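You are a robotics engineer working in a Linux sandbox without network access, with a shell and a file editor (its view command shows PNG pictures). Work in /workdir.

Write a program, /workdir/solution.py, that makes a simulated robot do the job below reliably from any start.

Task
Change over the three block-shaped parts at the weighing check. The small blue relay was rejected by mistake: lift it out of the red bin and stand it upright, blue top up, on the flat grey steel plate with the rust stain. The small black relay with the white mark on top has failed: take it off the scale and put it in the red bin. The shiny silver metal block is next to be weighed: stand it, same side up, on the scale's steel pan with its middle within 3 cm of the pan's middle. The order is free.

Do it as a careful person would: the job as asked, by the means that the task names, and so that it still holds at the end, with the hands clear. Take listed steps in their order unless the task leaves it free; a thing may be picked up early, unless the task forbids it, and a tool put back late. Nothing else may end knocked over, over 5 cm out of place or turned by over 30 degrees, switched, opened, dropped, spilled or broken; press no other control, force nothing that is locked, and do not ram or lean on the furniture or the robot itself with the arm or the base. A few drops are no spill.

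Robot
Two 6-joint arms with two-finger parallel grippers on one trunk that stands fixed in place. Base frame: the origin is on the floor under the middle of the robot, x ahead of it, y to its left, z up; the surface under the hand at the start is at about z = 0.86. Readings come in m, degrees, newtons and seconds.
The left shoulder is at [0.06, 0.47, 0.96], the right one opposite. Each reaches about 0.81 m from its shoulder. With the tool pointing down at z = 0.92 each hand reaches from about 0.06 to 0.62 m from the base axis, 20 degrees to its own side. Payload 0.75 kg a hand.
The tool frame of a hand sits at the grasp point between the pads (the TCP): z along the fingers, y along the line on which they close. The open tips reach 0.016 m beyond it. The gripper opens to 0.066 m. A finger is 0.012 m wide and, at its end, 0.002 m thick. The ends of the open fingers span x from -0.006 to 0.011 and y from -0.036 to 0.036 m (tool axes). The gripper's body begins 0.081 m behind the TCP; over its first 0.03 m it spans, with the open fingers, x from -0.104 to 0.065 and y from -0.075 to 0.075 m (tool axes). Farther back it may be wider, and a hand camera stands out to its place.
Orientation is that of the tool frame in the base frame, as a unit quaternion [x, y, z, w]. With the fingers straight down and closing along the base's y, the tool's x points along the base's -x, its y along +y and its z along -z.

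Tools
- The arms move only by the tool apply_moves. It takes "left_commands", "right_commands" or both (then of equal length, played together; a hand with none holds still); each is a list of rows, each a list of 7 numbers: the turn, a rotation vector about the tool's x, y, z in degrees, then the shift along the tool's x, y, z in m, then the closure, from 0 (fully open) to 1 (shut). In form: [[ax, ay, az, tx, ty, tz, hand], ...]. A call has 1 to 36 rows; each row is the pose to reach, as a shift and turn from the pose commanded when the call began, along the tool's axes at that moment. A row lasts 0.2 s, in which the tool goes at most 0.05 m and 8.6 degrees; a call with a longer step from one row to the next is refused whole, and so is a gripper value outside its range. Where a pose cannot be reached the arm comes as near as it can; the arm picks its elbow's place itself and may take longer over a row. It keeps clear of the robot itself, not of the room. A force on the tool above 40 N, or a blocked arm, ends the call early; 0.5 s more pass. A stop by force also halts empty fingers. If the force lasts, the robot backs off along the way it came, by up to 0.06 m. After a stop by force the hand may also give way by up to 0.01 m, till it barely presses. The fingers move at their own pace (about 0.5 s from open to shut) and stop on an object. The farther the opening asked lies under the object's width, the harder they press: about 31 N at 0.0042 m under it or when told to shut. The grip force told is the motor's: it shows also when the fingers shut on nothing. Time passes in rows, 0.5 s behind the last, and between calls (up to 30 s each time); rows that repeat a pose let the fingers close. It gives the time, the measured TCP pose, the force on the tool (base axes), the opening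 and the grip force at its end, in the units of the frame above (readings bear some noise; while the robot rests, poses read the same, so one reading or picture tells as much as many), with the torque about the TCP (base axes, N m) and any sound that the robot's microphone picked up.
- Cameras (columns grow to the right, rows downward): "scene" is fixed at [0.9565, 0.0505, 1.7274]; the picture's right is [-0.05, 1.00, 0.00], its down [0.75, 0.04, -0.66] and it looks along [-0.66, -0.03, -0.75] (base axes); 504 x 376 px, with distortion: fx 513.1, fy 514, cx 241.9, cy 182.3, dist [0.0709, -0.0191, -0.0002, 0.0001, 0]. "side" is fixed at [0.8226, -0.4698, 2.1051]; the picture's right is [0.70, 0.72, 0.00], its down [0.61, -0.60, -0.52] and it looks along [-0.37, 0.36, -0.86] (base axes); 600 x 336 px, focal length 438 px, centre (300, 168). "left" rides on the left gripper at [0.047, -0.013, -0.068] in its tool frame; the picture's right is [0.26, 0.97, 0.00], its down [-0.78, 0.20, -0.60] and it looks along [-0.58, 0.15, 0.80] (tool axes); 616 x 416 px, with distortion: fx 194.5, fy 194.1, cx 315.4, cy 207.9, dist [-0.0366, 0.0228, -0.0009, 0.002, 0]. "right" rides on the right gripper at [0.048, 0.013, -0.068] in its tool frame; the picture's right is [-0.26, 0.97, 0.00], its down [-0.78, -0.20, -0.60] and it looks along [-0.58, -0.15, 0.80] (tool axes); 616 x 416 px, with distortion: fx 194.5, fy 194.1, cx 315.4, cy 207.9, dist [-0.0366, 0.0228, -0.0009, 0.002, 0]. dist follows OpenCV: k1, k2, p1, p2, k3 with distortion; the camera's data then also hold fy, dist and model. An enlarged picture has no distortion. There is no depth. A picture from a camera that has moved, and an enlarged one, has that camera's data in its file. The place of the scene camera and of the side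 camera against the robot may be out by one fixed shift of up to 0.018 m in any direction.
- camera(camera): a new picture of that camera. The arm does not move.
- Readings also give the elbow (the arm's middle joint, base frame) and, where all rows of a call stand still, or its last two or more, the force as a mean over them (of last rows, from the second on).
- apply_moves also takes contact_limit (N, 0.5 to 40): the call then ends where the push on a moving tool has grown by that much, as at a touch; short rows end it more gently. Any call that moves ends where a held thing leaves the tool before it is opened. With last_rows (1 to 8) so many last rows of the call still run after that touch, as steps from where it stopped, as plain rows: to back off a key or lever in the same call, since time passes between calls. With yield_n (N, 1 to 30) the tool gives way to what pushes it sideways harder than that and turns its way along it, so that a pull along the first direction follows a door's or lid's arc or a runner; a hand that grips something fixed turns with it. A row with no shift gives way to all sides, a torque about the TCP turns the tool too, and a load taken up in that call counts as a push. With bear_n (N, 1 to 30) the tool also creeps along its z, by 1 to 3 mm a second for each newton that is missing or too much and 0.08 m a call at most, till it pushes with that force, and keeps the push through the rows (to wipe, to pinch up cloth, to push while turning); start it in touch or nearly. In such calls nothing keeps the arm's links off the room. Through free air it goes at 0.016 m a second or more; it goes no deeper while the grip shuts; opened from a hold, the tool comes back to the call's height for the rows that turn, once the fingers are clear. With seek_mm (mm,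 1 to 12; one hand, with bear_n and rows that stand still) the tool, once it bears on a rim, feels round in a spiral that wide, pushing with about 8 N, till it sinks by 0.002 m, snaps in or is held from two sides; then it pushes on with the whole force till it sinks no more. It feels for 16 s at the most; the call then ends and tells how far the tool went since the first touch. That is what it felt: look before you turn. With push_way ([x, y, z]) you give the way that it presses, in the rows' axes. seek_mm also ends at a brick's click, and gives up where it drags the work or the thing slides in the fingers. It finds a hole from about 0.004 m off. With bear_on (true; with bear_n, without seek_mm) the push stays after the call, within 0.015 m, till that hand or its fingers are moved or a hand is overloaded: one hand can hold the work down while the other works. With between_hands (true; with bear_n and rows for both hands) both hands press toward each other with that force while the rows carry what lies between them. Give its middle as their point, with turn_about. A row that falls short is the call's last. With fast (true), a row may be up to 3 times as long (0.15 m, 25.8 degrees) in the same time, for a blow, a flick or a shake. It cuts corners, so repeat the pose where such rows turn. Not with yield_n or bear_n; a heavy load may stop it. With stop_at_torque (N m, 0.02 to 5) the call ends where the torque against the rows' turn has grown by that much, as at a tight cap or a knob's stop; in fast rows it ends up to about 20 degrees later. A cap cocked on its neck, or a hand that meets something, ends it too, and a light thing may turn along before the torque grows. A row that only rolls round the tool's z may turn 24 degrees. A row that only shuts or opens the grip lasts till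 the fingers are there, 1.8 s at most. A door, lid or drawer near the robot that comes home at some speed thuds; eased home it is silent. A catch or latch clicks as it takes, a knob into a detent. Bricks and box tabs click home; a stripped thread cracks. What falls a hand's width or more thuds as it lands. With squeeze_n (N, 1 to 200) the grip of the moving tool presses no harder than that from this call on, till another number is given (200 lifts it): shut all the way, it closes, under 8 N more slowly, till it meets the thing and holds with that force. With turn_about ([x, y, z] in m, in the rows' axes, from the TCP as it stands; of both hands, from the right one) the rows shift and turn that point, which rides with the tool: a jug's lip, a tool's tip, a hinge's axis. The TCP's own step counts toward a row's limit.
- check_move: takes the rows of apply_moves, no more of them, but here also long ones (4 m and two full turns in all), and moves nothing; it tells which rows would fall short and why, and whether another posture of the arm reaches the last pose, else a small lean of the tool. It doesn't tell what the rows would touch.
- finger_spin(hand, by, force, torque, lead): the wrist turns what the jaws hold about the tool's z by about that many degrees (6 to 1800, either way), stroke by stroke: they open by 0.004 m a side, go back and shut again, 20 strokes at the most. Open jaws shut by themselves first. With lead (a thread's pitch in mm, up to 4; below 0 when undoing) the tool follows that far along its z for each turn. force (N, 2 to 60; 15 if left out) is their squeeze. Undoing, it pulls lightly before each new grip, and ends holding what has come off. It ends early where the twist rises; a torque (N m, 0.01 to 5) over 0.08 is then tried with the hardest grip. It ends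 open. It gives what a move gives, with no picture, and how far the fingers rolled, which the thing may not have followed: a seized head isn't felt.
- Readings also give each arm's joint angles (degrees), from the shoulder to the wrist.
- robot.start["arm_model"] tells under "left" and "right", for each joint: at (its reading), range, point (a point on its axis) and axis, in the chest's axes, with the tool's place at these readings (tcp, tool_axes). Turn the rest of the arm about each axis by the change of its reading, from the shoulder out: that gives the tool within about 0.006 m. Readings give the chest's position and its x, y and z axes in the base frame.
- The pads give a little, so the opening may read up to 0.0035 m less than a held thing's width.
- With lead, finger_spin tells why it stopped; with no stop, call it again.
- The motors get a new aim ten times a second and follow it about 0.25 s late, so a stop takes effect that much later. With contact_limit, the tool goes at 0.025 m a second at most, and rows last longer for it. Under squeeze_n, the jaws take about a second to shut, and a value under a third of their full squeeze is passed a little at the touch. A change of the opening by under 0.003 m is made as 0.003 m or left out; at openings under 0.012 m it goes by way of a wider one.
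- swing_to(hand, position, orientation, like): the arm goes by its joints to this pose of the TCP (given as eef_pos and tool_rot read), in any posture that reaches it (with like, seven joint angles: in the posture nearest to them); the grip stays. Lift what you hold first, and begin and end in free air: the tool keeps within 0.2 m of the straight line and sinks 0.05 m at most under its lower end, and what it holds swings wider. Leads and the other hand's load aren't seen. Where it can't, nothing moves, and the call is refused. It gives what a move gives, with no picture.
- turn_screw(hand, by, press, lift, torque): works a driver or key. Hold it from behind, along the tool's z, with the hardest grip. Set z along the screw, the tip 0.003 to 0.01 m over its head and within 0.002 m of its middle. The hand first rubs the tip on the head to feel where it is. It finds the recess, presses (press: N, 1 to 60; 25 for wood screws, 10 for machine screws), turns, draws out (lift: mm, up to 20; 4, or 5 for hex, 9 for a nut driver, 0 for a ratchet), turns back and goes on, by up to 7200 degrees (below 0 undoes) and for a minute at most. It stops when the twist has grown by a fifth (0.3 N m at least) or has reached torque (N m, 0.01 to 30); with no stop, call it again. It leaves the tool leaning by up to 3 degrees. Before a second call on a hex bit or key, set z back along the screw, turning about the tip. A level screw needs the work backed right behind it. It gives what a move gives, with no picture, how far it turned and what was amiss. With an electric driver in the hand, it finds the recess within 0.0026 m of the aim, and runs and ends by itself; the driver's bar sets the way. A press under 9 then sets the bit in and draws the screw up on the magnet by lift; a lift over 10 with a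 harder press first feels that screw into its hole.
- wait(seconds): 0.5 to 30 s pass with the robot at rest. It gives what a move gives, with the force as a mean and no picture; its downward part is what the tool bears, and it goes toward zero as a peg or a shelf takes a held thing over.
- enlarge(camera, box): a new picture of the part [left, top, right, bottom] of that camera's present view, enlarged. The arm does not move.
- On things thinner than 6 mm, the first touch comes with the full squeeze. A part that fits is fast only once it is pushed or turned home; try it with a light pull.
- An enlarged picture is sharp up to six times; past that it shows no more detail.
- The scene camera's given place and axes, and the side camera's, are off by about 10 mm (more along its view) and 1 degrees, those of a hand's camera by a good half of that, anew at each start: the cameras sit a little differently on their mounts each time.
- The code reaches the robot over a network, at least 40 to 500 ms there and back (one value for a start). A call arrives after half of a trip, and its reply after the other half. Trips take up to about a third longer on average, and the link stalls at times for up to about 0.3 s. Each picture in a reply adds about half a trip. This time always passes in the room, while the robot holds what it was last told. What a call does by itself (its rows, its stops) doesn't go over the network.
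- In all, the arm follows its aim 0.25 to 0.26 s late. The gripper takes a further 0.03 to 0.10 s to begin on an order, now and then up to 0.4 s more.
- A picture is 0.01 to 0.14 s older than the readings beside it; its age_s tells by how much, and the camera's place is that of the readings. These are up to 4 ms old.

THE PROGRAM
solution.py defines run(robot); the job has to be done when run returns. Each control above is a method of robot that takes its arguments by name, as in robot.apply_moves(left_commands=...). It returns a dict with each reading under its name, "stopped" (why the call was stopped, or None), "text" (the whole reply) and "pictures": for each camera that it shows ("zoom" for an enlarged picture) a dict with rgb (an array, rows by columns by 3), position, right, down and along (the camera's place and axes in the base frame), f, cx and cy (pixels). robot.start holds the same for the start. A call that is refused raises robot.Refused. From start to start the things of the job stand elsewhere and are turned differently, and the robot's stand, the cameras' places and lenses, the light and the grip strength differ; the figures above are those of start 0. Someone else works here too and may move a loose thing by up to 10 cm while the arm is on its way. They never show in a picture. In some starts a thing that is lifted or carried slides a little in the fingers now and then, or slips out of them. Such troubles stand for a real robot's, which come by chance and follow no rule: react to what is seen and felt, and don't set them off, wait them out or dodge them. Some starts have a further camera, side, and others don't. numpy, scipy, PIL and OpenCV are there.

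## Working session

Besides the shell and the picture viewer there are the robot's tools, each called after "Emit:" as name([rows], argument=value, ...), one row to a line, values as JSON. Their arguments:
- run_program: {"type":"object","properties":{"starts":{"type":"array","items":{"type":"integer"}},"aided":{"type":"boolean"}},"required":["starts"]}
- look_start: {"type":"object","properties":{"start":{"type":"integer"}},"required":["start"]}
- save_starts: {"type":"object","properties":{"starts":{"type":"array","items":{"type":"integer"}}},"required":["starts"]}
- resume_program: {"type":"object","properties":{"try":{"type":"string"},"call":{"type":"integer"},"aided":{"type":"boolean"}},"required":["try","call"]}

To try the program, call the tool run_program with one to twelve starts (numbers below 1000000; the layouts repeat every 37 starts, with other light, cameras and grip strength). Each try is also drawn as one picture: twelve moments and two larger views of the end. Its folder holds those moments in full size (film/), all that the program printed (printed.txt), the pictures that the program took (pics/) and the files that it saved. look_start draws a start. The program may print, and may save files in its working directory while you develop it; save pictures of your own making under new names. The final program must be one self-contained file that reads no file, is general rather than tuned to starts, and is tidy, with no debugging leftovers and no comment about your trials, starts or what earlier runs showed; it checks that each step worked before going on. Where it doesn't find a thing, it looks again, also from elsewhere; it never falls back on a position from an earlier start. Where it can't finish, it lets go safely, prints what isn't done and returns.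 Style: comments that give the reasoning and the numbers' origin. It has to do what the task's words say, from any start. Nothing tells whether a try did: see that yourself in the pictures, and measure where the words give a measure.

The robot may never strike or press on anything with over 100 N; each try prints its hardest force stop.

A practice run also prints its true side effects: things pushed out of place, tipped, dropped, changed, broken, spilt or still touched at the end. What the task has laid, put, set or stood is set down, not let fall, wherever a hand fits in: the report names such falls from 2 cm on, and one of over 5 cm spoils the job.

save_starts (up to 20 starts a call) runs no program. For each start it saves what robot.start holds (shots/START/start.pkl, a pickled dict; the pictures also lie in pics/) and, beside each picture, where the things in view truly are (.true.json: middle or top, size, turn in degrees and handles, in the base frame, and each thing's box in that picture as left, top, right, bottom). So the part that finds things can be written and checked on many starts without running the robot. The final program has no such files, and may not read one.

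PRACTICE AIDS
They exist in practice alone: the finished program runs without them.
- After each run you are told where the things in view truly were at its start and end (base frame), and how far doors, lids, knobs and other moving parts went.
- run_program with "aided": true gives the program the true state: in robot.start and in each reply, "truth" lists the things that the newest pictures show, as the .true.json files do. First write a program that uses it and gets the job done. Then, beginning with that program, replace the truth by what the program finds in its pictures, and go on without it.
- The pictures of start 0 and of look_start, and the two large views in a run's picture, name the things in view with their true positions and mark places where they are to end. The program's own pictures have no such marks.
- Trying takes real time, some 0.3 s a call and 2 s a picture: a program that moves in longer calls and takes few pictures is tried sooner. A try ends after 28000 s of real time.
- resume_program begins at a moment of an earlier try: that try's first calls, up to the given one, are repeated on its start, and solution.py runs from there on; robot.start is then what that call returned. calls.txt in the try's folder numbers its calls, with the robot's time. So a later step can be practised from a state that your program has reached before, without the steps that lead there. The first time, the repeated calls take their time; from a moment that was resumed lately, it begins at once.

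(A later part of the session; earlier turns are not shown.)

```bash
cd /workdir && export OMP_NUM_THREADS=1 && (nohup python3 t41.py src 0 2 > /tmp/t41_0.txt 2>&1 &) ; (nohup python3 t41.py src 1 2 > /tmp/t41_1.txt 2>&1 &) ; cat src/f_job.py
```

```text
# ----------------------------------------------------------------------------------- the job

class Job:
    """Works toward the goal one step at a time, each chosen from what is known by then."""

    STEPS = 70            # an undisturbed job takes about a dozen
    PATIENCE = 8          # steps that may fail one after another
    HOVER = 0.065         # over the grip pose: the fingertips then clear the part by 25 mm
    # Where the hands look from, one round after another: x, y left, y right and turn.
    LOOKOUTS = ((0.31, 0.20, -0.15, 0), (0.42, 0.12, -0.24, 0), (0.27, 0.34, -0.02, 0),
                (0.40, 0.32, -0.08, -50 * DEG), (0.30, 0.06, -0.32, 50 * DEG))

    def __init__(self, robot):
        self.robot, self.world = robot, World(robot.start)
        self.planner = Planner(self.world)
        self.arms = {side: Arm(robot, self.world, side) for side in SIDES}
        self.placed = set()       # parts that were set down by hand and seen standing afterwards
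        self.lost = set()         # parts that went astray and have not been in the hand since
        self.glimpsed = set()     # stray relays that were found again, but only from afar
        self.rolled = {}          # lost parts that have fallen (1) or swung round in the fingers (-1)
        self.redone = set()       # parts that failed the last look and were set down anew
        self.dead_ends = 0
        self.searches = {thing: 0 for thing in self.world.things}     # that have led to no grip yet

    # Looking.

    def fixed_views(self):
        bodies = [body for arm in self.arms.values() for body in arm.body()]
        return [self.world.fixed_view(name, self.robot.camera(camera=name)["pictures"][name], bodies)
                for name in self.world.fixed_cameras]

    def look(self, arm):
        """Takes a picture by hand, and lets the large things in it correct the arm's pose."""
        view = arm.look()
        for thing in self.world.fixtures:
            if thing.known:
                sighting = self.world.refresh(thing, view)
                if sighting.weight > 0.5 and not sighting.good:
                    self.world.reconsider(thing, [view] + self.fixed_views())
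        return view

    def overview(self, round_):
        """Views from all cameras, with the hands 0.27 m over the bench and out of the way."""
        world = self.world
        x, y_left, y_right, turn = self.LOOKOUTS[round_]
        for arm in self.arms.values():
            arm.rise(TRAVEL)
        # The hand that has to make room goes first.
        moves = zip(self.arms.values(), (y_left, y_right))
        for arm, y in sorted(moves, key=lambda move: (move[0].tool[1, 3] - move[1]) * move[0].link.shoulder[1]):
            arm.travel(tool_poses([x, y, BENCH + 0.27, 0, 0, turn])[0])
        fixed = self.fixed_views()
        for view, thing in itertools.product(fixed, (world.bin, world.scale)):
            if thing.known:
                world.refresh(thing, view)
        return [self.look(arm) for arm in self.arms.values()] + fixed

    def find(self, things):
        """Seeks these things; each further search is wider and from elsewhere."""
        views = self.overview(max(self.searches[thing] for thing in things))
        for thing in things:
            if not thing.known:
                self.seek(thing, views)
            self.searches[thing] += thing in self.lost or not thing.known

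    def seek(self, thing, views):
        """Seeks a thing in these views; a part that is not where it belongs may lie in any way."""
        world, shape, pose = self.world, thing.shape, self.world.pose(thing)
        near = thing in self.lost and self.searches[thing] < 2
        astray = thing in world.parts and (thing in self.lost or self.searches[thing] > 1)
        if not world.locate(thing, views, *((pose[:2, 3], 0.2) if near else WHOLE_BENCH), astray) or not astray:
            return
        if thing is world.block:
            world.doubt_block(shape, pose, self.rolled.get(thing, 0))
            if thing in self.rolled:
                print("The silver block has fallen. Its top and underside look alike, so which is "
                      "which is judged by how far it rolled, and may be wrong.")
        else:
            self.glimpsed.add(thing)
        self.rolled.pop(thing, None)

    def lose(self, part):
        part.known = False
        self.placed.discard(part)
        self.lost.add(part)

    def confirm(self):
        """Looks at the finished work once more with all cameras; tells whether it still holds."""
        # Where a distant look fails twice and the close one after setting down did not, that one counts.
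        finished = [part for part in self.world.parts if self.done(part) and part not in self.redone]
        views = self.overview(0)
        for part in finished:
            sightings = [self.world.check(view, part) for view in views]
            self.dbg=[round(s.evidence,2) for s in sightings]
            if sum(sighting.evidence for sighting in sightings) < 0:
                self.redone.add(part)
                self.lose(part)
        return all(self.done(part) for part in finished)

    # Handling.

    def park(self, arm):
        """Takes the hand up and out to its own side, clear of the other arm's work."""
        x, y, _ = arm.link.shoulder
        rest = tool_poses([x + 0.24, 0.9 * y, BENCH + 0.29, 0, 0, 0])[0]
        if np.linalg.norm(arm.tool[:3, 3] - rest[:3, 3]) > 0.05:
            arm.travel(rest)

    def take(self, part, side, grip, approach):
        """Grips the part, after a look from just above it and another with the fingers round it."""
        arm, world = self.arms[side], self.world
        shape, planned, width = part.shape, world.pose(part), grip_width(part.shape, grip)
        for other in self.arms.values():
            if other is not arm:
                self.park(other)
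        arm.travel(planned @ approach)
        arm.set_fingers(opening_for(width))
        # The second look is from the side, maybe against a dark ground, and need only half agree.
        for height, tolerance, agreement in ((self.HOVER, 0.004, 1.0), (0.0, 0.0025, 0.5)):
            arm.creep(lifted(planned @ approach, height), tolerance)
            view = self.look(arm)
            # How a stray relay lies is told better from here than it was from afar.
            if part in self.glimpsed:
                self.glimpsed.discard(part)
                world.locate(part, [view], world.place(part), 0.02, fallen=True, needed=0.1)
            if world.refresh(part, view, wary=height > 0).score <= agreement * shape.enough:
                self.lose(part)
                raise Mishap(f"the {part.name} is not where it was")
            planned = self.track(part, shape, planned)
            arm.settle(lifted(planned @ approach, height), tolerance)
        self.placed.discard(part)
        error = offset(planned @ grip, arm.tool)
        arm.set_fingers(0.0)
        if not self.gauge(part, grip, arm.opening):
            self.lose(part)
            arm.set_fingers(opening_for(width))
            raise Mishap(f"the fingers missed the {part.name}")
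        # Closing pads centre the part and square it up; the rest of the error stays.
        arm.part, arm.grip = part, grip @ frame((error[0], 0, error[2]), (0, error[4], 0))
        part.known, self.searches[part] = False, 0
        self.lost.discard(part)

    def gauge(self, part, grip, opening):
        """Whether the shut fingers hold the part.  Their opening also narrows down how it lies."""
        if not part.maybe:
            # The pads give by up to 3.5 mm.
            return abs(opening + 0.001 - grip_width(part.shape, grip)) < 0.005
        # The block's sides differ by 4 mm or more.
        fitting = [shape for shape in part.maybe if abs(opening - grip_width(shape, grip)) < 0.0022]
        if fitting:
            part.shape = min(fitting, key=lambda shape: np.abs(shape.size - part.shape.size).sum())
            part.maybe = fitting if len(fitting) > 1 else []
        return bool(fitting)

    def track(self, part, shape, planned):
        """The part's new pose, turned as near as can be to the planned one, if that is close."""
        change = self.world.place(part) - place_of(planned)
        change[2] = wrap(change[2], shape.period)
        # A grip on the block suits all its attitudes; one on a relay does not.
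        toppled = part.shape is not shape and not part.maybe
        if toppled or np.hypot(*change[:2]) > 0.015 or abs(change[2]) > 15 * DEG:
            raise Mishap(f"the {part.name} is not as planned for")
        return standing(place_of(planned) + change, part.base)

    def deliver(self, arm):
        """Carries the held part to its goal or a stopover, sets it down and sees that it stands."""
        part, world = arm.part, self.world
        destination = self.planner.release(arm.side, part, arm.grip, arm.tool)
        if destination is None:
            self.put_back(arm)
            raise Mishap(f"there is no place for the {part.name}")
        hover = lifted(destination.pose @ arm.grip, HEADROOM)
        way = self.planner.low_way(arm.side, part, arm.grip, arm.tool, hover)
        arm.creep(way[0], 0.004)
        arm.look()                  # parts slide most readily as they leave the ground
        arm.follow(way, 8)
        # From over the bin's rim the camera can tell where the hand is; from inside it cannot.
        for pose in ([way[-1]] if way[-1][2, 3] > hover[2, 3] + 0.04 else []) + [hover]:
            arm.creep(pose, 0.004)
            before = np.array([world.place(thing) for thing in world.fixtures])
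            self.look(arm)
            if np.abs([world.place(thing) for thing in world.fixtures] - before)[:, :2].max() > 0.008:
                raise Mishap(f"the place for the {part.name} is not as planned for")
            arm.settle(pose, 0.004)
        arm.touch_down(destination.pose @ arm.grip)
        released, seat = arm.reading, np.linalg.inv(destination.pose @ arm.grip) @ destination.stand
        self.let_go(arm)
        view = self.look(arm)
        world.put(part, destination.shape, destination.stand[2, 3],
                  place_of(world.true_tool(arm.side, released) @ seat))
        self.inspect(arm, view, part)

    def inspect(self, arm, view, part):
        """Sees that the part just set down stands where and how it should."""
        world, expected = self.world, self.world.place(part).copy()
        sighting = world.refresh(part, view, wary=True)
        # A part that slides in the fingers may also swing round in them, and then topples.
        if not part.maybe and world.has_toppled(part, sighting):
            world.put(part, part.shape, part.base, expected)
            self.rolled[part] = -1
            self.lose(part)
            raise Mishap(f"the {part.name} has toppled")
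        # Seen at a slant, the block mirrors what the pan does, and a third of its edges may vanish.
        seen = sighting.score > part.shape.enough * (0.67 if part is world.block else 1)
        if not seen or np.hypot(*(world.place(part) - expected)[:2]) > (0.02 if part.maybe else 0.012):
            self.lose(part)
            raise Mishap(f"the {part.name} is not standing where it was set down")
        self.lost.discard(part)
        self.placed.add(part)

    def let_go(self, arm):
        """Opens and goes up clear of the part, which counts as astray until it is seen again."""
        part, width = arm.part, grip_width(arm.part.shape, arm.grip)
        self.world.put(part, part.shape, BENCH, place_of(arm.load_pose()))
        self.lose(part)
        arm.part = None
        # Fingers that have shut on nothing rise first, as the part may lie right beside them.
        if arm.opening > width / 2:
            arm.set_fingers(opening_for(width))
        arm.rise(arm.tool[2, 3] + self.HOVER)

    def put_back(self, arm):
        """Sets the held part down on whatever is beneath it."""
        corners = carry(arm.load_pose(), arm.part.shape.faces.reshape(-1, 3))
        try:
            arm.touch_down(lifted(arm.tool, -np.min(corners[:, 2] - self.world.ground(corners))))
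        except Mishap as mishap:
            print(mishap)
        self.let_go(arm)

    # The course of the job.

    def holder(self, part):
        world = self.world
        return {world.blue: world.plate, world.black: world.bin, world.block: world.scale}[part]

    def done(self, part):
        world, holder = self.world, self.holder(part)
        if part not in self.placed or part.maybe or not holder.known:
            return False
        middle = world.pose(part)[:3, 3]
        if part is world.black:
            return part.base == BIN_FLOOR and world.within(holder, middle, 0.01)
        if part is world.blue:
            return part.shape.upright and part.base == PLATE_TOP and world.within(holder, middle, 0.018)
        # 30 mm are allowed; 10 of them are kept for errors of measuring.
        off_middle = np.linalg.norm(middle[:2] - world.place(holder)[:2])
        return part.shape.upright and part.base == PAN_TOP and off_middle < 0.02

    def step(self):
        """Does the next thing that is due; tells whether there is nothing more to do."""
        world = self.world
        for arm in self.arms.values():
            if arm.has_lost_part():
                self.rolled[arm.part] = 1
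                self.let_go(arm)
                arm.set_fingers(FULL_OPENING)
            if arm.part:
                self.deliver(arm)
                return False
        missing = [t for t in world.things if not t.known and self.searches[t] < len(self.LOOKOUTS)]
        if missing:
            self.find(missing)
            return False
        # Without bin and scale, neither the arms' errors nor the obstacles are known.
        due = [part for part in world.parts if world.bin.known and world.scale.known
               and part.known and self.holder(part).known and not self.done(part)]
        # The easiest part goes first.  The block waits for an empty pan unless it is in the way.
        plans = {part: self.planner.pick(part) for part in due}
        self.dbg=[round(float(p[0]),1) for p in plans.values()]
        part = min(due, key=lambda part: plans[part][0] + 4 * (part is world.block), default=None)
        # Moving a part to a dead end may make room for another, but it is tried twice at most.
        if due and plans[part][0] < (np.inf if self.dead_ends < 2 else Planner.DEAD_END):
            self.dead_ends += plans[part][0] >= Planner.DEAD_END
            self.take(part, *plans[part][1:])
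            return False
        # A stray part that no hand can get at may have been mistaken for something else.
        doubtful = [part for part in due if part in self.lost and self.searches[part] < len(self.LOOKOUTS)]
        for part in doubtful:
            self.lose(part)
        return not doubtful and self.confirm()

    def leave(self):
        """Leaves the hands empty and high, whatever has happened, and tells what is not done."""
        for arm in self.arms.values():
            try:
                if arm.part:
                    self.put_back(arm)
                arm.rise(TRAVEL)
            except Mishap as mishap:
                print(mishap)
        for part in self.world.parts:
            if not self.done(part):
                print(f"Not done: the {part.name} is not in its place.")

    def work(self):
        failures = 0
        try:
            for _ in range(self.STEPS):
                try:
                    if failures == self.PATIENCE or self.step():
                        break
                    failures = 0
                except Mishap as mishap:
                    failures += 1
                    print(f"Planning anew: {mishap}.")
        finally:
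            self.leave()


def run(robot):
    Job(robot).work()
```

```bash
cd /workdir && cat src/c_world.py
```

```text
# ------------------------------------------------------------------------------------ things

BIN_FLOOR, PLATE_TOP, PAN_TOP = BENCH + BIN_WALL, BENCH + PLATE_SIZE[2], BENCH + PAN_SIZE[2]
WHOLE_BENCH = ((0.43, 0.0), 0.58)         # middle and radius of a search
STRAY = 0.11                              # someone may move a thing by 0.1 m
LEVELS = (BENCH, BIN_FLOOR, PLATE_TOP, BENCH + PANEL_SIZE[2], PAN_TOP)


def patch(x0, x1, y0, y1, z):
    """Sample points spread over a level rectangle."""
    return np.array([(x, y, z) for x in np.linspace(x0, x1, 4) for y in np.linspace(y0, y1, 4)])


def solid(x0, x1, y0, y1, z0, z1):
    """A box for clearance tests: middle and half sizes."""
    low, high = np.array([x0, y0, z0]), np.array([x1, y1, z1])
    return (low + high) / 2, (high - low) / 2


class Fingertips:
    """The last 36 mm of both fingers; their outline tells where the hand camera is mounted."""

    def __init__(self, opening):
        self.solids = [prism(rings[0], rings[1]) for rings in finger_rings(opening)]

    def outline(self, eye):
        return [("shade", *silhouette(faces, edges[:4] + edges[8:], eye, 0.002, 0.001))
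                for faces, edges in self.solids]


class Shape:
    """A thing in one attitude, with its origin in the middle of its underside.

    patches lists colours and where they must show; period is the range of turns to tell apart;
    cell is the step of a search for it; enough is the score that counts as seen.  The bin's and
    the scale's fronts are on the worker's side, so half a turn covers them.
    """
    channel = "any"
    upright = True

    def __init__(self, size, period, cell, enough, patches):
        self.size, self.period, self.cell, self.enough = np.array(size), period, cell, enough
        self.patches = patches
        length, width, height = size
        self.top = centred_ring(length, width, height)
        self.faces, self.edges = prism(centred_ring(length, width, 0), self.top)
        self.solids = [solid(-length / 2, length / 2, -width / 2, width / 2, 0, height)]
        self.decks = self.solids                                   # what a part can stand on

    def outline(self, eye):
        """Runs of edge points seen from the eye: the image they show in, points, ways inward."""
        return [(self.channel, *rim(self.top, eye, self.size[0] / 15, 0.012))]


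class Bin(Shape):
    channel = "red"

    def __init__(self):
        x, y, z = BIN_SIZE[0] / 2, BIN_SIZE[1] / 2, BIN_SIZE[2]
        super().__init__(BIN_SIZE, np.pi, 0.005, 0.45,
                         [("red", patch(-0.3 * x, 0.9 * x, -0.85 * y, 0.85 * y, z))])
        self.faces, self.edges = bin_shape()
        wall = BIN_WALL
        self.solids = [solid(-x, x, -y, -y + wall, 0, z), solid(-x, x, y - wall, y, 0, z),
                       solid(x - 3 * wall, x, -y, y, 0, z),      # with its stacking ledge
                       solid(-x, -x + 2 * wall, -y, y, 0, BIN_FRONT),
                       solid(-x, -x + wall, -y, -y + BIN_FLANGE, 0, z),
                       solid(-x, -x + wall, y - BIN_FLANGE, y, 0, z)]
        self.decks = [solid(-x, x, -y, y, 0, wall)]

    def outline(self, eye):
        return [(self.channel, *silhouette(self.faces, self.edges, eye, 0.01, 0.01))]


class Scale(Shape):
    """The scale, with its origin under the middle of the pan."""

    def __init__(self):
        x, y, z = PAN_SIZE[0] / 2, PAN_SIZE[1] / 2, PAN_SIZE[2]
        depth, width, height = PANEL_SIZE
        super().__init__(PAN_SIZE, np.pi, 0.005, 0.35,
                         [("metal", patch(-0.8 * x, 0.8 * x, -0.8 * y, 0.8 * y, z)),
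                          ("slate", patch(-x - 0.06, -x - 0.025, -0.9 * y, -0.25 * y, height))])
        self.solids.append(solid(-x - depth, x + 0.005, -width / 2, width / 2, 0, height))


class Plate(Shape):
    def __init__(self):
        z = PLATE_SIZE[2]
        super().__init__(PLATE_SIZE, np.pi, 0.003, 0.35,
                         [("rust", patch(-0.012, 0.012, -0.01, 0.01, z)),
                          ("metal", np.vstack([patch(0.04, 0.055, -0.032, 0.032, z),
                                               patch(-0.055, -0.04, -0.032, 0.032, z)]))])


class Relay(Shape):
    """A coloured cover on a black skirt a third of the height.

    tips counts the quarter turns from upright: at 1 its top faces +x, at 2 it stands on its head.
    """
    channel = "shade"
    lengthwise_cost = 15.0      # for a grip from end to end: the pins may catch on a finger

    def __init__(self, colour, tips):
        side, _, height = RELAY_SIZE
        if tips == 1:
            period = np.pi if colour == "black" else 2 * np.pi      # black ends look alike
            super().__init__((height, side, side), period, 0.0015, 0.52,
                             [(colour, patch(-0.002, 0.02, -0.011, 0.011, side)),
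                              ("black", patch(-0.02, -0.013, -0.011, 0.011, side))])
        else:
            face, pins = patch(-0.011, 0.011, -0.011, 0.011, height), centred_ring(0.014, 0.014, height)
            super().__init__(RELAY_SIZE, np.pi / 2, 0.0015, 0.52,
                             [(colour, face)] if tips == 0 else [("black", face), ("brass", pins)])
        self.colour, self.tips, self.upright = colour, tips, tips == 0
        self.righting = np.array([0, -np.pi / 2, 0])

    def righted(self):
        return Relay(self.colour, self.tips - 1)

    def outline(self, eye):
        return [(self.channel, *silhouette(self.faces, self.edges, eye, 0.003, 0.003))]


class Block(Shape):
    """A shiny box with rounded edges.  Its sides mirror the bench and hardly show.

    It may stand on any face.  Top and underside look alike; the top is the one that faces more
    nearly the given way.
    """
    channel = "light"
    lengthwise_cost = 4.0       # for a grip from end to end: the open fingers have only 6 mm a side

    def __init__(self, size, way=UP):
        x, y, z = size[0] / 2 - BLOCK_ROUNDING, size[1] / 2 - BLOCK_ROUNDING, size[2]
        super().__init__(size, np.pi, 0.0015, 0.42,
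                         [("metal", patch(-0.6 * x, 0.6 * x, -0.6 * y, 0.6 * y, z))])
        narrow, _, high = (np.eye(3)[size.index(side)] for side in BLOCK_SIZE)
        self.heads = high if high @ way >= 0 else -high        # the way its top faces
        self.upright = self.heads[2] == 1
        self.righting = np.pi / 2 * (narrow if high[2] else np.cross(self.heads, UP))
        self.crown = ring(-x, x, -y, y, z - BLOCK_ROUNDING)
        self.core = prism(ring(-x, x, -y, y, BLOCK_ROUNDING / 2), self.crown)
        self.flat = centred_ring(*(sorted(BLOCK_INSET, reverse=x > y) if high[2] else (2 * x, 2 * y)), z)

    def righted(self):
        turn = frame(turn=self.righting)[:3, :3].round()
        return Block(tuple(np.abs(turn) @ self.size), turn @ self.heads)

    def outline(self, eye):
        border, inward = silhouette(*self.core, eye, 0.003, 0.001)
        runs = [("any", border - BLOCK_ROUNDING * inward, inward)]
        if np.linalg.norm(eye) < 0.22:
            return runs + [("any", *rim(self.flat, eye, 0.002, 0.003))]
        # From afar the flat's border is too fine to see.  The top then mirrors the ceiling, and is
        # bright as far round each edge as the mirrored ray rises by 40 degrees.
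        points, ways = along_edges(ring_edges(self.crown), 0.003, 0.001)
        toward = unit(eye - points - ways * dot(eye - points, ways)[:, None])
        normals = unit(toward + unit(np.cross(ways, UP) + 0.9 * UP))
        return runs + [("light", points + BLOCK_ROUNDING * normals, np.cross(toward, ways))]


class Thing:
    """Something on the bench.  Its x, y and turn are in the filter; base is its underside's z."""

    def __init__(self, name, *shapes):
        self.name, self.shapes, self.shape = name, shapes, shapes[0]
        self.base, self.known = BENCH, False
        self.maybe = []                     # the shapes it may have, while its attitude is in doubt


def top_face_candidates(view, camera, shape, base, middle, radius, cover, allowed):
    """The likeliest places (x, y, turn) for a shape within a square about the middle.

    The picture is laid flat on the plane of the shape's top.  There the top is a rectangle of
    known size, and each place and turn is scored by the edges and colours that it would cover.
    """
    cell = shape.cell
    inner = int(radius / cell) + 1
    border = int(0.85 * max(shape.size[:2]) / cell) + 2
    steps = np.arange(-inner - border, inner + border + 1) * cell
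    grid = np.stack(np.meshgrid(middle[0] + steps, middle[1] + steps, [base + shape.size[2]]), -1)[:, :, 0]
    pixels, usable = view.pixels(into(camera, grid))
    usable &= sample(view.masked, pixels) == 0
    coarse = grid[::4, ::4]
    clear = first_hit(cover, np.zeros(3), into(camera, coarse.reshape(-1, 3))) > 0.97
    clear = clear.reshape(coarse.shape[:2]).repeat(4, 0).repeat(4, 1)
    usable &= clear[:len(steps), :len(steps)]
    core = np.s_[border:-border, border:-border]
    wanted = usable[core] & allowed(grid[core])
    if not wanted.any():
        return []
    # Only the rectangle that holds wanted places is worked through.
    left, up, columns, rows = cv2.boundingRect(wanted.astype(np.uint8))
    crop = np.s_[up:up + rows + 2 * border, left:left + columns + 2 * border]
    grid, pixels, usable = grid[crop], pixels[crop], usable[crop]
    wanted = wanted[up:up + rows, left:left + columns]
    flat = sample(view.channels[shape.channel], pixels).reshape(*usable.shape, -1)
    dy, dx = np.gradient(flat, axis=(0, 1))
    xx, xy, yy = (4 * (a * b).mean(axis=2) for a, b in ((dx, dx), (dx, dy), (dy, dy)))
    # What cannot be seen counts a little, so that a partly hidden thing is still found.
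    colours = [np.where(usable, sample(view.colours[name], pixels), 0.4) for name, _ in shape.patches]

    def mean_at(image, points, turn):
        cells = np.rint(carry(frame(turn=turn * UP), points) / cell).astype(int) + border
        return sum(image[j:j + rows, i:i + columns] for i, j, _ in cells) / len(cells)

    best, best_turn = np.zeros((rows, columns)), np.zeros((rows, columns))
    turn_step = 3 * cell / max(shape.size[:2])       # moves a corner by about two cells
    for turn in np.linspace(-0.5, 0.5, int(shape.period / turn_step), endpoint=False) * shape.period:
        c, s = np.cos(turn), np.sin(turn)
        first = np.sqrt(np.abs(c * c * xx + 2 * c * s * xy + s * s * yy))
        second = np.sqrt(np.abs(xx + yy - first ** 2))
        facing = [edge_strength(np.maximum(a - 0.7 * b, 0)) for a, b in ((second, first), (first, second))]
        facing = [np.where(usable, cv2.dilate(e.astype(np.float32), np.ones((3, 3))), 0.3) for e in facing]
        sides = [mean_at(facing[k % 2], np.linspace(0.88 * a + 0.12 * b, 0.12 * a + 0.88 * b, 7), turn)
                 for k, (a, b) in enumerate(ring_edges(shape.top))]
        score = np.mean([np.sqrt(side + 0.05) for side in sides], axis=0) ** 2
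        for image, (_, points) in zip(colours, shape.patches):
            score = score * mean_at(image, points, turn)
        best_turn[score > best] = turn
        best = np.maximum(best, score)
    best *= wanted
    found = []
    for _ in range(3):
        j, i = np.unravel_index(best.argmax(), best.shape)
        if best[j, i] > max(0.08, 0.5 * found[0][0] if found else 0):
            found.append((best[j, i], *grid[j + border, i + border, :2], best_turn[j, i]))
        cv2.circle(best, (int(i), int(j)), int(0.4 * min(shape.size[:2]) / cell), 0, -1)
    return [np.array(place) for _, *place in found]


class Sighting:
    """A shape fitted to a view at a place (x, y, turn) on a base, and how well it agrees."""

    def __init__(self, view, camera, shape, base, fit, cover, by_colour):
        self.view, self.shape, self.base, self.fit = view, shape, base, fit
        self.place = place_of(camera @ fit.pose)
        self.colour = 1.0
        for name, points in shape.patches if by_colour else []:
            points = carry(fit.pose, points)
            pixels, usable = view.pixels(points)
            usable &= sample(view.masked, pixels[None])[0] == 0
            usable &= first_hit(cover, np.zeros(3), points) > 0.97
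            usable &= -unit(points) @ fit.pose[:3, 2] > 0.4       # a grazing look shows only reflections
            if usable.mean() > 0.25:
                self.colour = min(self.colour, sample(view.colours[name], pixels[None])[0][usable].mean())
        # Print, glare and shadows may spoil up to 40 % of a patch; half an outline is plenty.
        self.likeness = fit.match * soft(self.colour, 0.15, 0.6)
        self.score = self.likeness * soft(fit.share, 0.1, 0.5) ** 0.5
        self.good = self.score > shape.enough
        # A view speaks for or against the thing by how much of it shows: in full from 60 pixels,
        # and from 30 degrees over the level.
        pixels = shape.size.max() * view.focal[0] / np.linalg.norm(fit.pose[:3, 3])
        steepness = -unit(fit.pose[:3, 3]) @ fit.pose[:3, 2]
        self.weight = soft(fit.share, 0.15, 0.6) * min(pixels / 60, 1) * soft(steepness, 0.15, 0.5)
        self.evidence = self.weight * (self.likeness - shape.enough)


class World:
    """A Kalman filter over the robot's errors and the things' places."""

    # How far a loose thing may be from where a search or an earlier look put it: x, y, turn.
    LOOSE = np.array([0.006, 0.006, 8 * DEG])

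    def __init__(self, start):
        self.bin, self.scale = Thing("red bin", Bin()), Thing("scale", Scale())
        self.plate = Thing("steel plate", Plate())
        self.blue = Thing("blue relay", *(Relay("blue", tips) for tips in range(3)))
        self.black = Thing("black relay", *(Relay("black", tips) for tips in range(2)))
        # A block on its side passes for an upright one in a search.
        narrow, long, high = BLOCK_SIZE
        self.block = Thing("silver block", Block(BLOCK_SIZE), Block((narrow, high, long)))
        # Things are sought in this order; bin and scale show each camera where it is.
        self.fixtures = (self.bin, self.scale, self.plate)
        self.parts = (self.blue, self.black, self.block)
        self.things = self.fixtures + self.parts
        self.blue.base, self.black.base = BIN_FLOOR, PAN_TOP       # where the task says they are
        self.links, self.mounts = {}, {}
        self.snags = {side: [] for side in SIDES}                  # poses in which an arm was stopped
        # Starting doubts, after the task's figures: tool off by 2 to 6 degrees, mostly in the
        # wrist; hand cameras by 6 mm and 0.6 degrees; fixed ones by 10 + 18 mm and 1 degree.
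        doubts = {thing: self.LOOSE for thing in self.things}
        for side in SIDES:
            self.links[side] = Linkage(start["arm_model"][side], np.array(start["chest position"]))
            self.mounts[side] = np.linalg.inv(tool_reading(start, side)) @ View(side, start["pictures"][side]).told
            doubts[side, "joints"] = np.array([1, 1, 1.2, 2.5, 2.5, 2.5]) * DEG
            doubts[side] = [0.006] * 3 + [0.5 * DEG] * 3
        self.fixed_cameras = [name for name in start["pictures"] if name not in SIDES]
        for name in self.fixed_cameras:
            doubts[name] = [0.015, 0.015, 0.022] + [1.2 * DEG] * 3
        ends = np.cumsum([len(doubt) for doubt in doubts.values()])
        self.slots = {key: np.arange(end - len(doubts[key]), end) for key, end in zip(doubts, ends)}
        self.state = np.zeros(ends[-1])
        self.covariance = np.diag(np.concatenate(list(doubts.values())) ** 2)

    # Poses that follow from the state.

    def true_tool(self, side, reading, state=None):
        state = self.state if state is None else state
        return self.links[side].shifted(reading, state[self.slots[side, "joints"]])

    def reading_for(self, side, tool):
        """What the arm reads when its tool truly has this pose."""
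        reading = tool
        for _ in range(3):
            reading = reading @ np.linalg.inv(self.true_tool(side, reading)) @ tool
        return reading

    def camera_pose(self, view, state=None):
        state = self.state if state is None else state
        pose, error = view.told, state[self.slots[view.camera]]
        if view.camera in SIDES:
            mount = self.mounts[view.camera]
            pose = self.true_tool(view.camera, pose @ np.linalg.inv(mount), state) @ mount
        return pose @ frame(error[:3], error[3:])

    def place(self, thing):
        return self.state[self.slots[thing]]

    def pose(self, thing):
        return standing(self.place(thing), thing.base)

    def within(self, thing, points, margin):
        """Which points lie over the thing, at least the margin inside its border."""
        return (np.abs(into(self.pose(thing), points)[..., :2]) < thing.shape.size[:2] / 2 - margin).all(-1)

    def ground(self, points):
        """The height of the surface under each point."""
        height = np.full(points.shape[:-1], BENCH)
        for thing in self.fixtures:
            for middle, half in thing.shape.decks * thing.known:
                over = (np.abs(into(self.pose(thing), points) - middle)[..., :2] < half[:2]).all(-1)
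                height = np.where(over, np.maximum(height, BENCH + middle[2] + half[2]), height)
        return height

    def clearance(self, points, without=None, grace=0.0):
        """How near each set of points (sets by points by 3) comes to the bench and the things.

        Points with a grace are meant to come close to what the part stands on, and count as that
        much higher over bench, plate and scale.
        """
        raised = points + np.multiply.outer(grace, UP)
        nearest = raised[..., 2].min(axis=-1) - BENCH
        for thing in self.things:
            if thing.known and thing is not without:
                local = into(self.pose(thing), raised if thing in (self.plate, self.scale) else points)
                x, y, z = np.moveaxis(local, -1, 0).astype(np.float32)
                for middle, half in thing.shape.solids:
                    gap = sum(np.maximum(np.abs(along - m) - h, 0) ** 2
                              for along, m, h in zip((x, y, z), middle.tolist(), half.tolist()))
                    nearest = np.minimum(nearest, np.sqrt(gap.min(axis=-1)))
        return nearest

    # The filter.

    def put(self, thing, shape, base, place):
        """Starts a thing afresh at a place, unrelated to all that was known of it."""
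        slot = self.slots[thing]
        thing.shape, thing.base, thing.known = shape, base, True
        self.state[slot] = place
        self.covariance[slot, :] = self.covariance[:, slot] = 0
        self.covariance[slot, slot] = (self.LOOSE * 10) ** 2

    def arm_moved(self, side, distance):
        """The offsets change with posture and load: about 0.3 degrees over 0.2 m."""
        slot = self.slots[side, "joints"]
        self.covariance[slot, slot] += (np.array([0.15, 0.2, 0.2, 0.3, 0.3, 0.3]) * DEG) ** 2 * distance / 0.2

    def _slope(self, relative, state, keys):
        """A pose that depends on the state, and its derivative."""
        pose, slope = relative(state), np.zeros((6, len(state)))
        for index in np.concatenate([self.slots[key] for key in keys]):
            slope[:, index] = offset(pose, relative(state + 1e-6 * (np.arange(len(state)) == index))) / 1e-6
        return pose, slope

    def _camera_keys(self, view):
        return [view.camera] + [(view.camera, "joints")] * (view.camera in SIDES)

    def _update(self, relative, keys, fit):
        """Takes in a fitted pose, relinearising since the first errors are several degrees."""
        state = self.state
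        for _ in range(3):
            pose, slope = self._slope(relative, state, keys)
            shared = self.covariance @ slope.T
            gain = shared @ np.linalg.solve(np.eye(6) + fit.information @ slope @ shared, fit.information)
            state = self.state + gain @ (slope @ (state - self.state) - offset(fit.pose, pose))
        self.state = state
        self.covariance = self.covariance - gain @ shared.T
        self.covariance = (self.covariance + self.covariance.T) / 2

    # Looking.

    def fixed_view(self, name, picture, bodies):
        """A fixed camera's view with these sets of points masked out, each to its own radius."""
        view = View(name, picture)
        for points, radius in bodies:
            view.mask_round(into(self.camera_pose(view), points), radius)
        return view

    def tool_in_camera(self, side, state=None):
        error = (self.state if state is None else state)[self.slots[side]]
        return np.linalg.inv(self.mounts[side] @ frame(error[:3], error[3:]))

    def find_mount(self, side, picture, opening):
        """Fits the fingertips; tells whether they were seen well enough to count."""
        def relative(state):
            return self.tool_in_camera(side, state)

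        pose, slope = self._slope(relative, self.state, [side])
        fit = Fit(View(side, picture), Fingertips(opening), pose, slope @ self.covariance @ slope.T, [])
        if fit.match > 0.6:
            self._update(relative, [side], fit)
        return fit.match > 0.6

    def _cover(self, camera, thing):
        """Faces of the bin and the scale that may hide the thing, in the camera's frame."""
        return [into(camera, carry(self.pose(other), face)) for other in (self.bin, self.scale)
                if other.known and other is not thing for face in other.shape.faces]

    def _sight(self, view, thing, shape, base, place, doubt, by_colour=True):
        """Fits a shape near a place.  Without a doubt, the place is the filter's and as sure."""
        def relative(state):
            return np.linalg.inv(self.camera_pose(view, state)) @ standing(state[slot], base)

        slot, state = self.slots[thing], self.state.copy()
        state[slot] = place
        keys = self._camera_keys(view) + [thing] * (doubt is None)
        pose, slope = self._slope(relative, state, keys)
        spread = slope @ self.covariance @ slope.T + np.diag([0.001] * 3 + [0.2 * DEG] * 3) ** 2
        if doubt is not None:
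            # The search has absorbed the camera's error along the bench; tilt and height remain.
            level = np.array([0, 0, 1, 1, 1, 0])
            spread = spread * np.outer(level, level) + np.diag(np.insert(doubt, 2, [0, 0, 0])) ** 2
        camera = self.camera_pose(view)
        cover = self._cover(camera, thing)
        return Sighting(view, camera, shape, base, Fit(view, shape, pose, spread, cover), cover, by_colour)

    def check(self, view, thing):
        """The thing as it shows at its known place."""
        doubt = None if thing in (self.bin, self.scale) else self.LOOSE
        sightings = [self._sight(view, thing, shape, thing.base, self.place(thing), doubt, thing in self.parts)
                     for shape in thing.maybe or [thing.shape]]
        return max(sightings, key=lambda sighting: sighting.score)

    def _vacant(self, thing, points):
        """Which points are clear of the parts other than this thing."""
        others = [part for part in self.parts if part.known and part is not thing]
        return ~np.any([self.within(other, points, 0) for other in others], axis=0)

    def search(self, view, thing, middle, radius, fallen):
        """Sightings within the radius; a fallen part may lie on any side and on anything."""
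        def allowed(points):
            if thing in self.fixtures:
                return on_bench(points)
            return on_bench(points) & (np.abs(self.ground(points) - base) < 1e-4) & self._vacant(thing, points)

        camera, turn, sightings = self.camera_pose(view), self.place(thing)[2], []
        cover = self._cover(camera, thing)
        for shape, base in itertools.product(thing.shapes, LEVELS) if fallen else [(thing.shape, thing.base)]:
            doubt = np.array([4 * shape.cell, 4 * shape.cell, 8 * DEG])
            for place in top_face_candidates(view, camera, shape, base, middle, radius, cover, allowed):
                # Of the turns that look the same, the one nearest to the last known is taken.
                place[2] = turn + wrap(place[2] - turn, shape.period)
                sightings.append(self._sight(view, thing, shape, base, place, doubt))
        # A fit may also slide over onto another part.
        return [each for each in sightings
                if each.good and (thing in self.fixtures or self._vacant(thing, each.place * (1, 1, 0)))]

    def locate(self, thing, views, middle, radius, fallen=False, needed=0.0):
        """Finds the thing anew, at the place that the views together speak for most."""
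        found = [sighting for view in views for sighting in self.search(view, thing, middle, radius, fallen)]
        found = sorted(found, key=lambda sighting: -sighting.evidence)[:8]
        # Until bin and scale have shown the cameras where they are, these disagree by some 30 mm.
        doubt = self.LOOSE * ((5, 5, 1) if thing in (self.bin, self.scale) else 1)
        trials = [[first] + [self._sight(view, thing, first.shape, first.base, first.place, doubt)
                             for view in views if view is not first.view] for first in found]
        best = max(trials, key=lambda trial: sum(s.evidence for s in trial), default=[])
        self.dbg=[(round(sum(s.evidence for s in t),2),t[0].place[:2].round(2)) for t in trials]
        if sum(s.evidence for s in best) <= needed:
            return False
        for sighting in best:
            if sighting.good:
                self.accept(thing, sighting, afresh=sighting is best[0])
        return True

    def doubt_block(self, shape, pose, sense):
        """Lists the ways in which the block may lie, found again after it had this shape and pose.

        Its three sides are too alike to tell apart by eye, so the fingers will have to gauge them.
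        That leaves open which end is the top.  But a block that falls rolls rather than skids, a
        quarter turn in about its own length (sense 1), and one that swings in the fingers has its
        top toward them (sense -1).  One that somebody has moved is as it was (sense 0).
        """
        block, now = self.block, self.pose(self.block)
        rolling = sense * np.cross(UP, (now - pose)[:3, 3]) * (np.pi / 2) / BLOCK_SIZE[1]
        way = now[:3, :3].T @ (frame(turn=rolling) @ pose)[:3, :3] @ shape.heads
        block.maybe = [Block(size, way) for size in itertools.permutations(BLOCK_SIZE)]
        block.shape = next(each for each in block.maybe if (each.size == block.shape.size).all())

    def refresh(self, thing, view, wary=False):
        """Looks for a known thing at its place and, if wary, round it; returns the best sighting."""
        sighting, before = self.check(view, thing), self.place(thing).copy()
        if wary and sighting.score < 0.65:
            needed = max(sighting.score, thing.shape.enough) + 0.1
            rivals = [rival for rival in self.search(view, thing, before, STRAY, False) if rival.score > needed]
            sighting = max(rivals + [sighting], key=lambda each: each.score)
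        if sighting.good:
            change = sighting.place - before
            moved = np.hypot(*change[:2]) > 0.008 or abs(wrap(change[2], thing.shape.period)) > 8 * DEG
            self.accept(thing, sighting, afresh=moved and thing in self.parts or sighting.shape is not thing.shape)
        return sighting

    def reconsider(self, fixture, views):
        """Follows a large thing that has been moved.

        One view is easily fooled by other straight edges, so the views together must speak against
        the old place, and for the new one by as much as a single perfect view does.
        """
        if sum(self.check(view, fixture).evidence for view in views) < 0:
            self.locate(fixture, views, self.place(fixture), STRAY, needed=0.45)

    def has_toppled(self, part, sighting):
        """Whether the part, lying some other way, explains the picture clearly better."""
        rivals = self.search(sighting.view, part, self.place(part), 0.03, fallen=True)
        return any(abs(rival.shape.size[2] - part.shape.size[2]) > 0.005 and rival.score > sighting.score + 0.08
                   for rival in rivals)

    def accept(self, thing, sighting, afresh):
        def relative(state):
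            return np.linalg.inv(self.camera_pose(view, state)) @ standing(state[self.slots[thing]], thing.base)

        view = sighting.view
        if afresh:
            self.put(thing, sighting.shape, sighting.base, sighting.place)
        self._update(relative, self._camera_keys(view) + [thing], sighting.fit)


def standing(place, base):
    return frame((place[0], place[1], base), place[2] * UP)


def place_of(pose):
    return np.array([pose[0, 3], pose[1, 3], np.arctan2(pose[1, 0], pose[0, 0])])


def on_bench(points):
    """The part of the bench that the arms serve: in front of the robot and between its shoulders."""
    return (points[..., 0] > 0.18) & (points[..., 0] < 0.68) & (np.abs(points[..., 1]) < 0.58)


def tool_reading(reply, side):
    tool = frame(reply[side + "_eef_pos"])
    tool[:3, :3] = Rotation.from_quat(reply[side + "_tool_rot"]).as_matrix()
    return tool
```

```bash
sleep 570; cd /workdir; wc -l /tmp/t41_*.txt; grep -h -E 'WRONG|--' /tmp/t41_*.txt
```

```text
   48 /tmp/t41_0.txt
   47 /tmp/t41_1.txt
   95 total
```

```bash
sleep 560; cd /workdir; wc -l /tmp/t41_*.txt; grep -h -E 'WRONG|--' /tmp/t41_*.txt; pgrep -f t41.py
```

```text
   81 /tmp/t41_0.txt
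   81 /tmp/t41_1.txt
  162 total
s1033 2 bin WRONG75 1.12/ scale WRONG57 1.27/0.18 plate WRONG94 -9.00/0.72 blue WRONG77 -9.00/0.20 black WRONG62 0.07/0.11 block WRONG84 -9.00/0.24 t11
s1047 2 bin WRONG30 1.07/ scale WRONG31 1.60/1.69 plate WRONG31 0.77/ blue WRONG30 0.26/ black WRONG31 0.37/ block 28 0.17/-0.02 t14
s9 2 bin WRONG63 1.19/-0.07 scale WRONG50 1.22/0.31 plate WRONG76 -9.00/0.87 blue WRONG65 0.03/0.24 black WRONG55 0.20/ block WRONG66 -9.00/0.10 t11
```

```bash
cd /workdir; export OMP_NUM_THREADS=1; python3 t41.py src_v7 0 1 =s1033 =s1047 =s9 & python3 t41.py src 0 1 noside =s1033 =s1047 =s9; wait; awk '{print $4}' /tmp/t41_*.txt | sed 's/WRONG//' | sort -n | uniq -c | tail -20; tail -5 /tmp/t41_0.txt
```

```text
s1033 1 bin WRONG64 0.76/ scale WRONG29 0.75/0.24 plate WRONG95 -9.00/0.56 blue WRONG66 -9.00/0.16 black WRONG38 0.04/ block WRONG77 -9.00/0.16 t7
s1033 2 bin  2 0.31/ scale  7 0.59/0.14 plate  3 0.80/ blue  4 0.21/ black  6 0.36/ block  3 0.24/-0.12 t9
s1047 1 bin 28 0.82/ scale 26 1.05/1.13 plate 30 0.32/ blue 27 0.19/ black 21 0.29/ block 25 0.08/-0.00 t8
s1047 2 bin  7 0.35/ scale  5 0.53/ plate  7 0.76/ blue  6 0.27/ black  5 0.44/ block  6 0.17/-0.23 t9
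s9 1 bin WRONG52 0.85/-0.02 scale WRONG34 0.68/0.25 plate WRONG67 0.59/0.59 blue WRONG54 0.23/ black WRONG40 0.10/ block WRONG54 0.13/0.01 t7
s9 2 bin  7 0.34/ scale  7 0.48/ plate  9 1.02/ blue  7 0.31/ black  7 0.31/ block  7 0.11/0.03 t9
      2 0
      7 1
     22 2
     22 3
     18 4
     24 5
     20 6
     18 7
     12 8
      6 9
      2 10
      3 11
      1 13
      1 17
      1 18
      1 30
      1 63
      1 75
s18 2 bin  6 1.05/-0.37 scale  4 1.55/-0.26 plate  6 1.06/ blue  5 0.35/ black  5 0.33/ block  5 0.23/ t12
s2 2 bin  6 1.04/-0.33 scale  6 1.53/0.23 plate  3 0.90/ blue  6 0.36/ black  5 0.37/ block  4 0.13/-0.10 t12
s4 2 bin  5 1.37/ scale  6 1.55/0.20 plate  2 0.85/ blue  4 0.20/ black  5 0.32/ block  2 0.26/-0.11 t12
s6 2 bin  4 1.30/ scale  1 1.60/-0.16 plate  5 1.21/ blue  4 0.34/ black  1 0.26/ block  4 0.29/ t13
s8 2 bin  5 1.21/ scale  4 1.59/0.25 plate  2 0.53/0.02 blue  4 0.26/ black  4 0.46/ block  3 0.30/ t12
```

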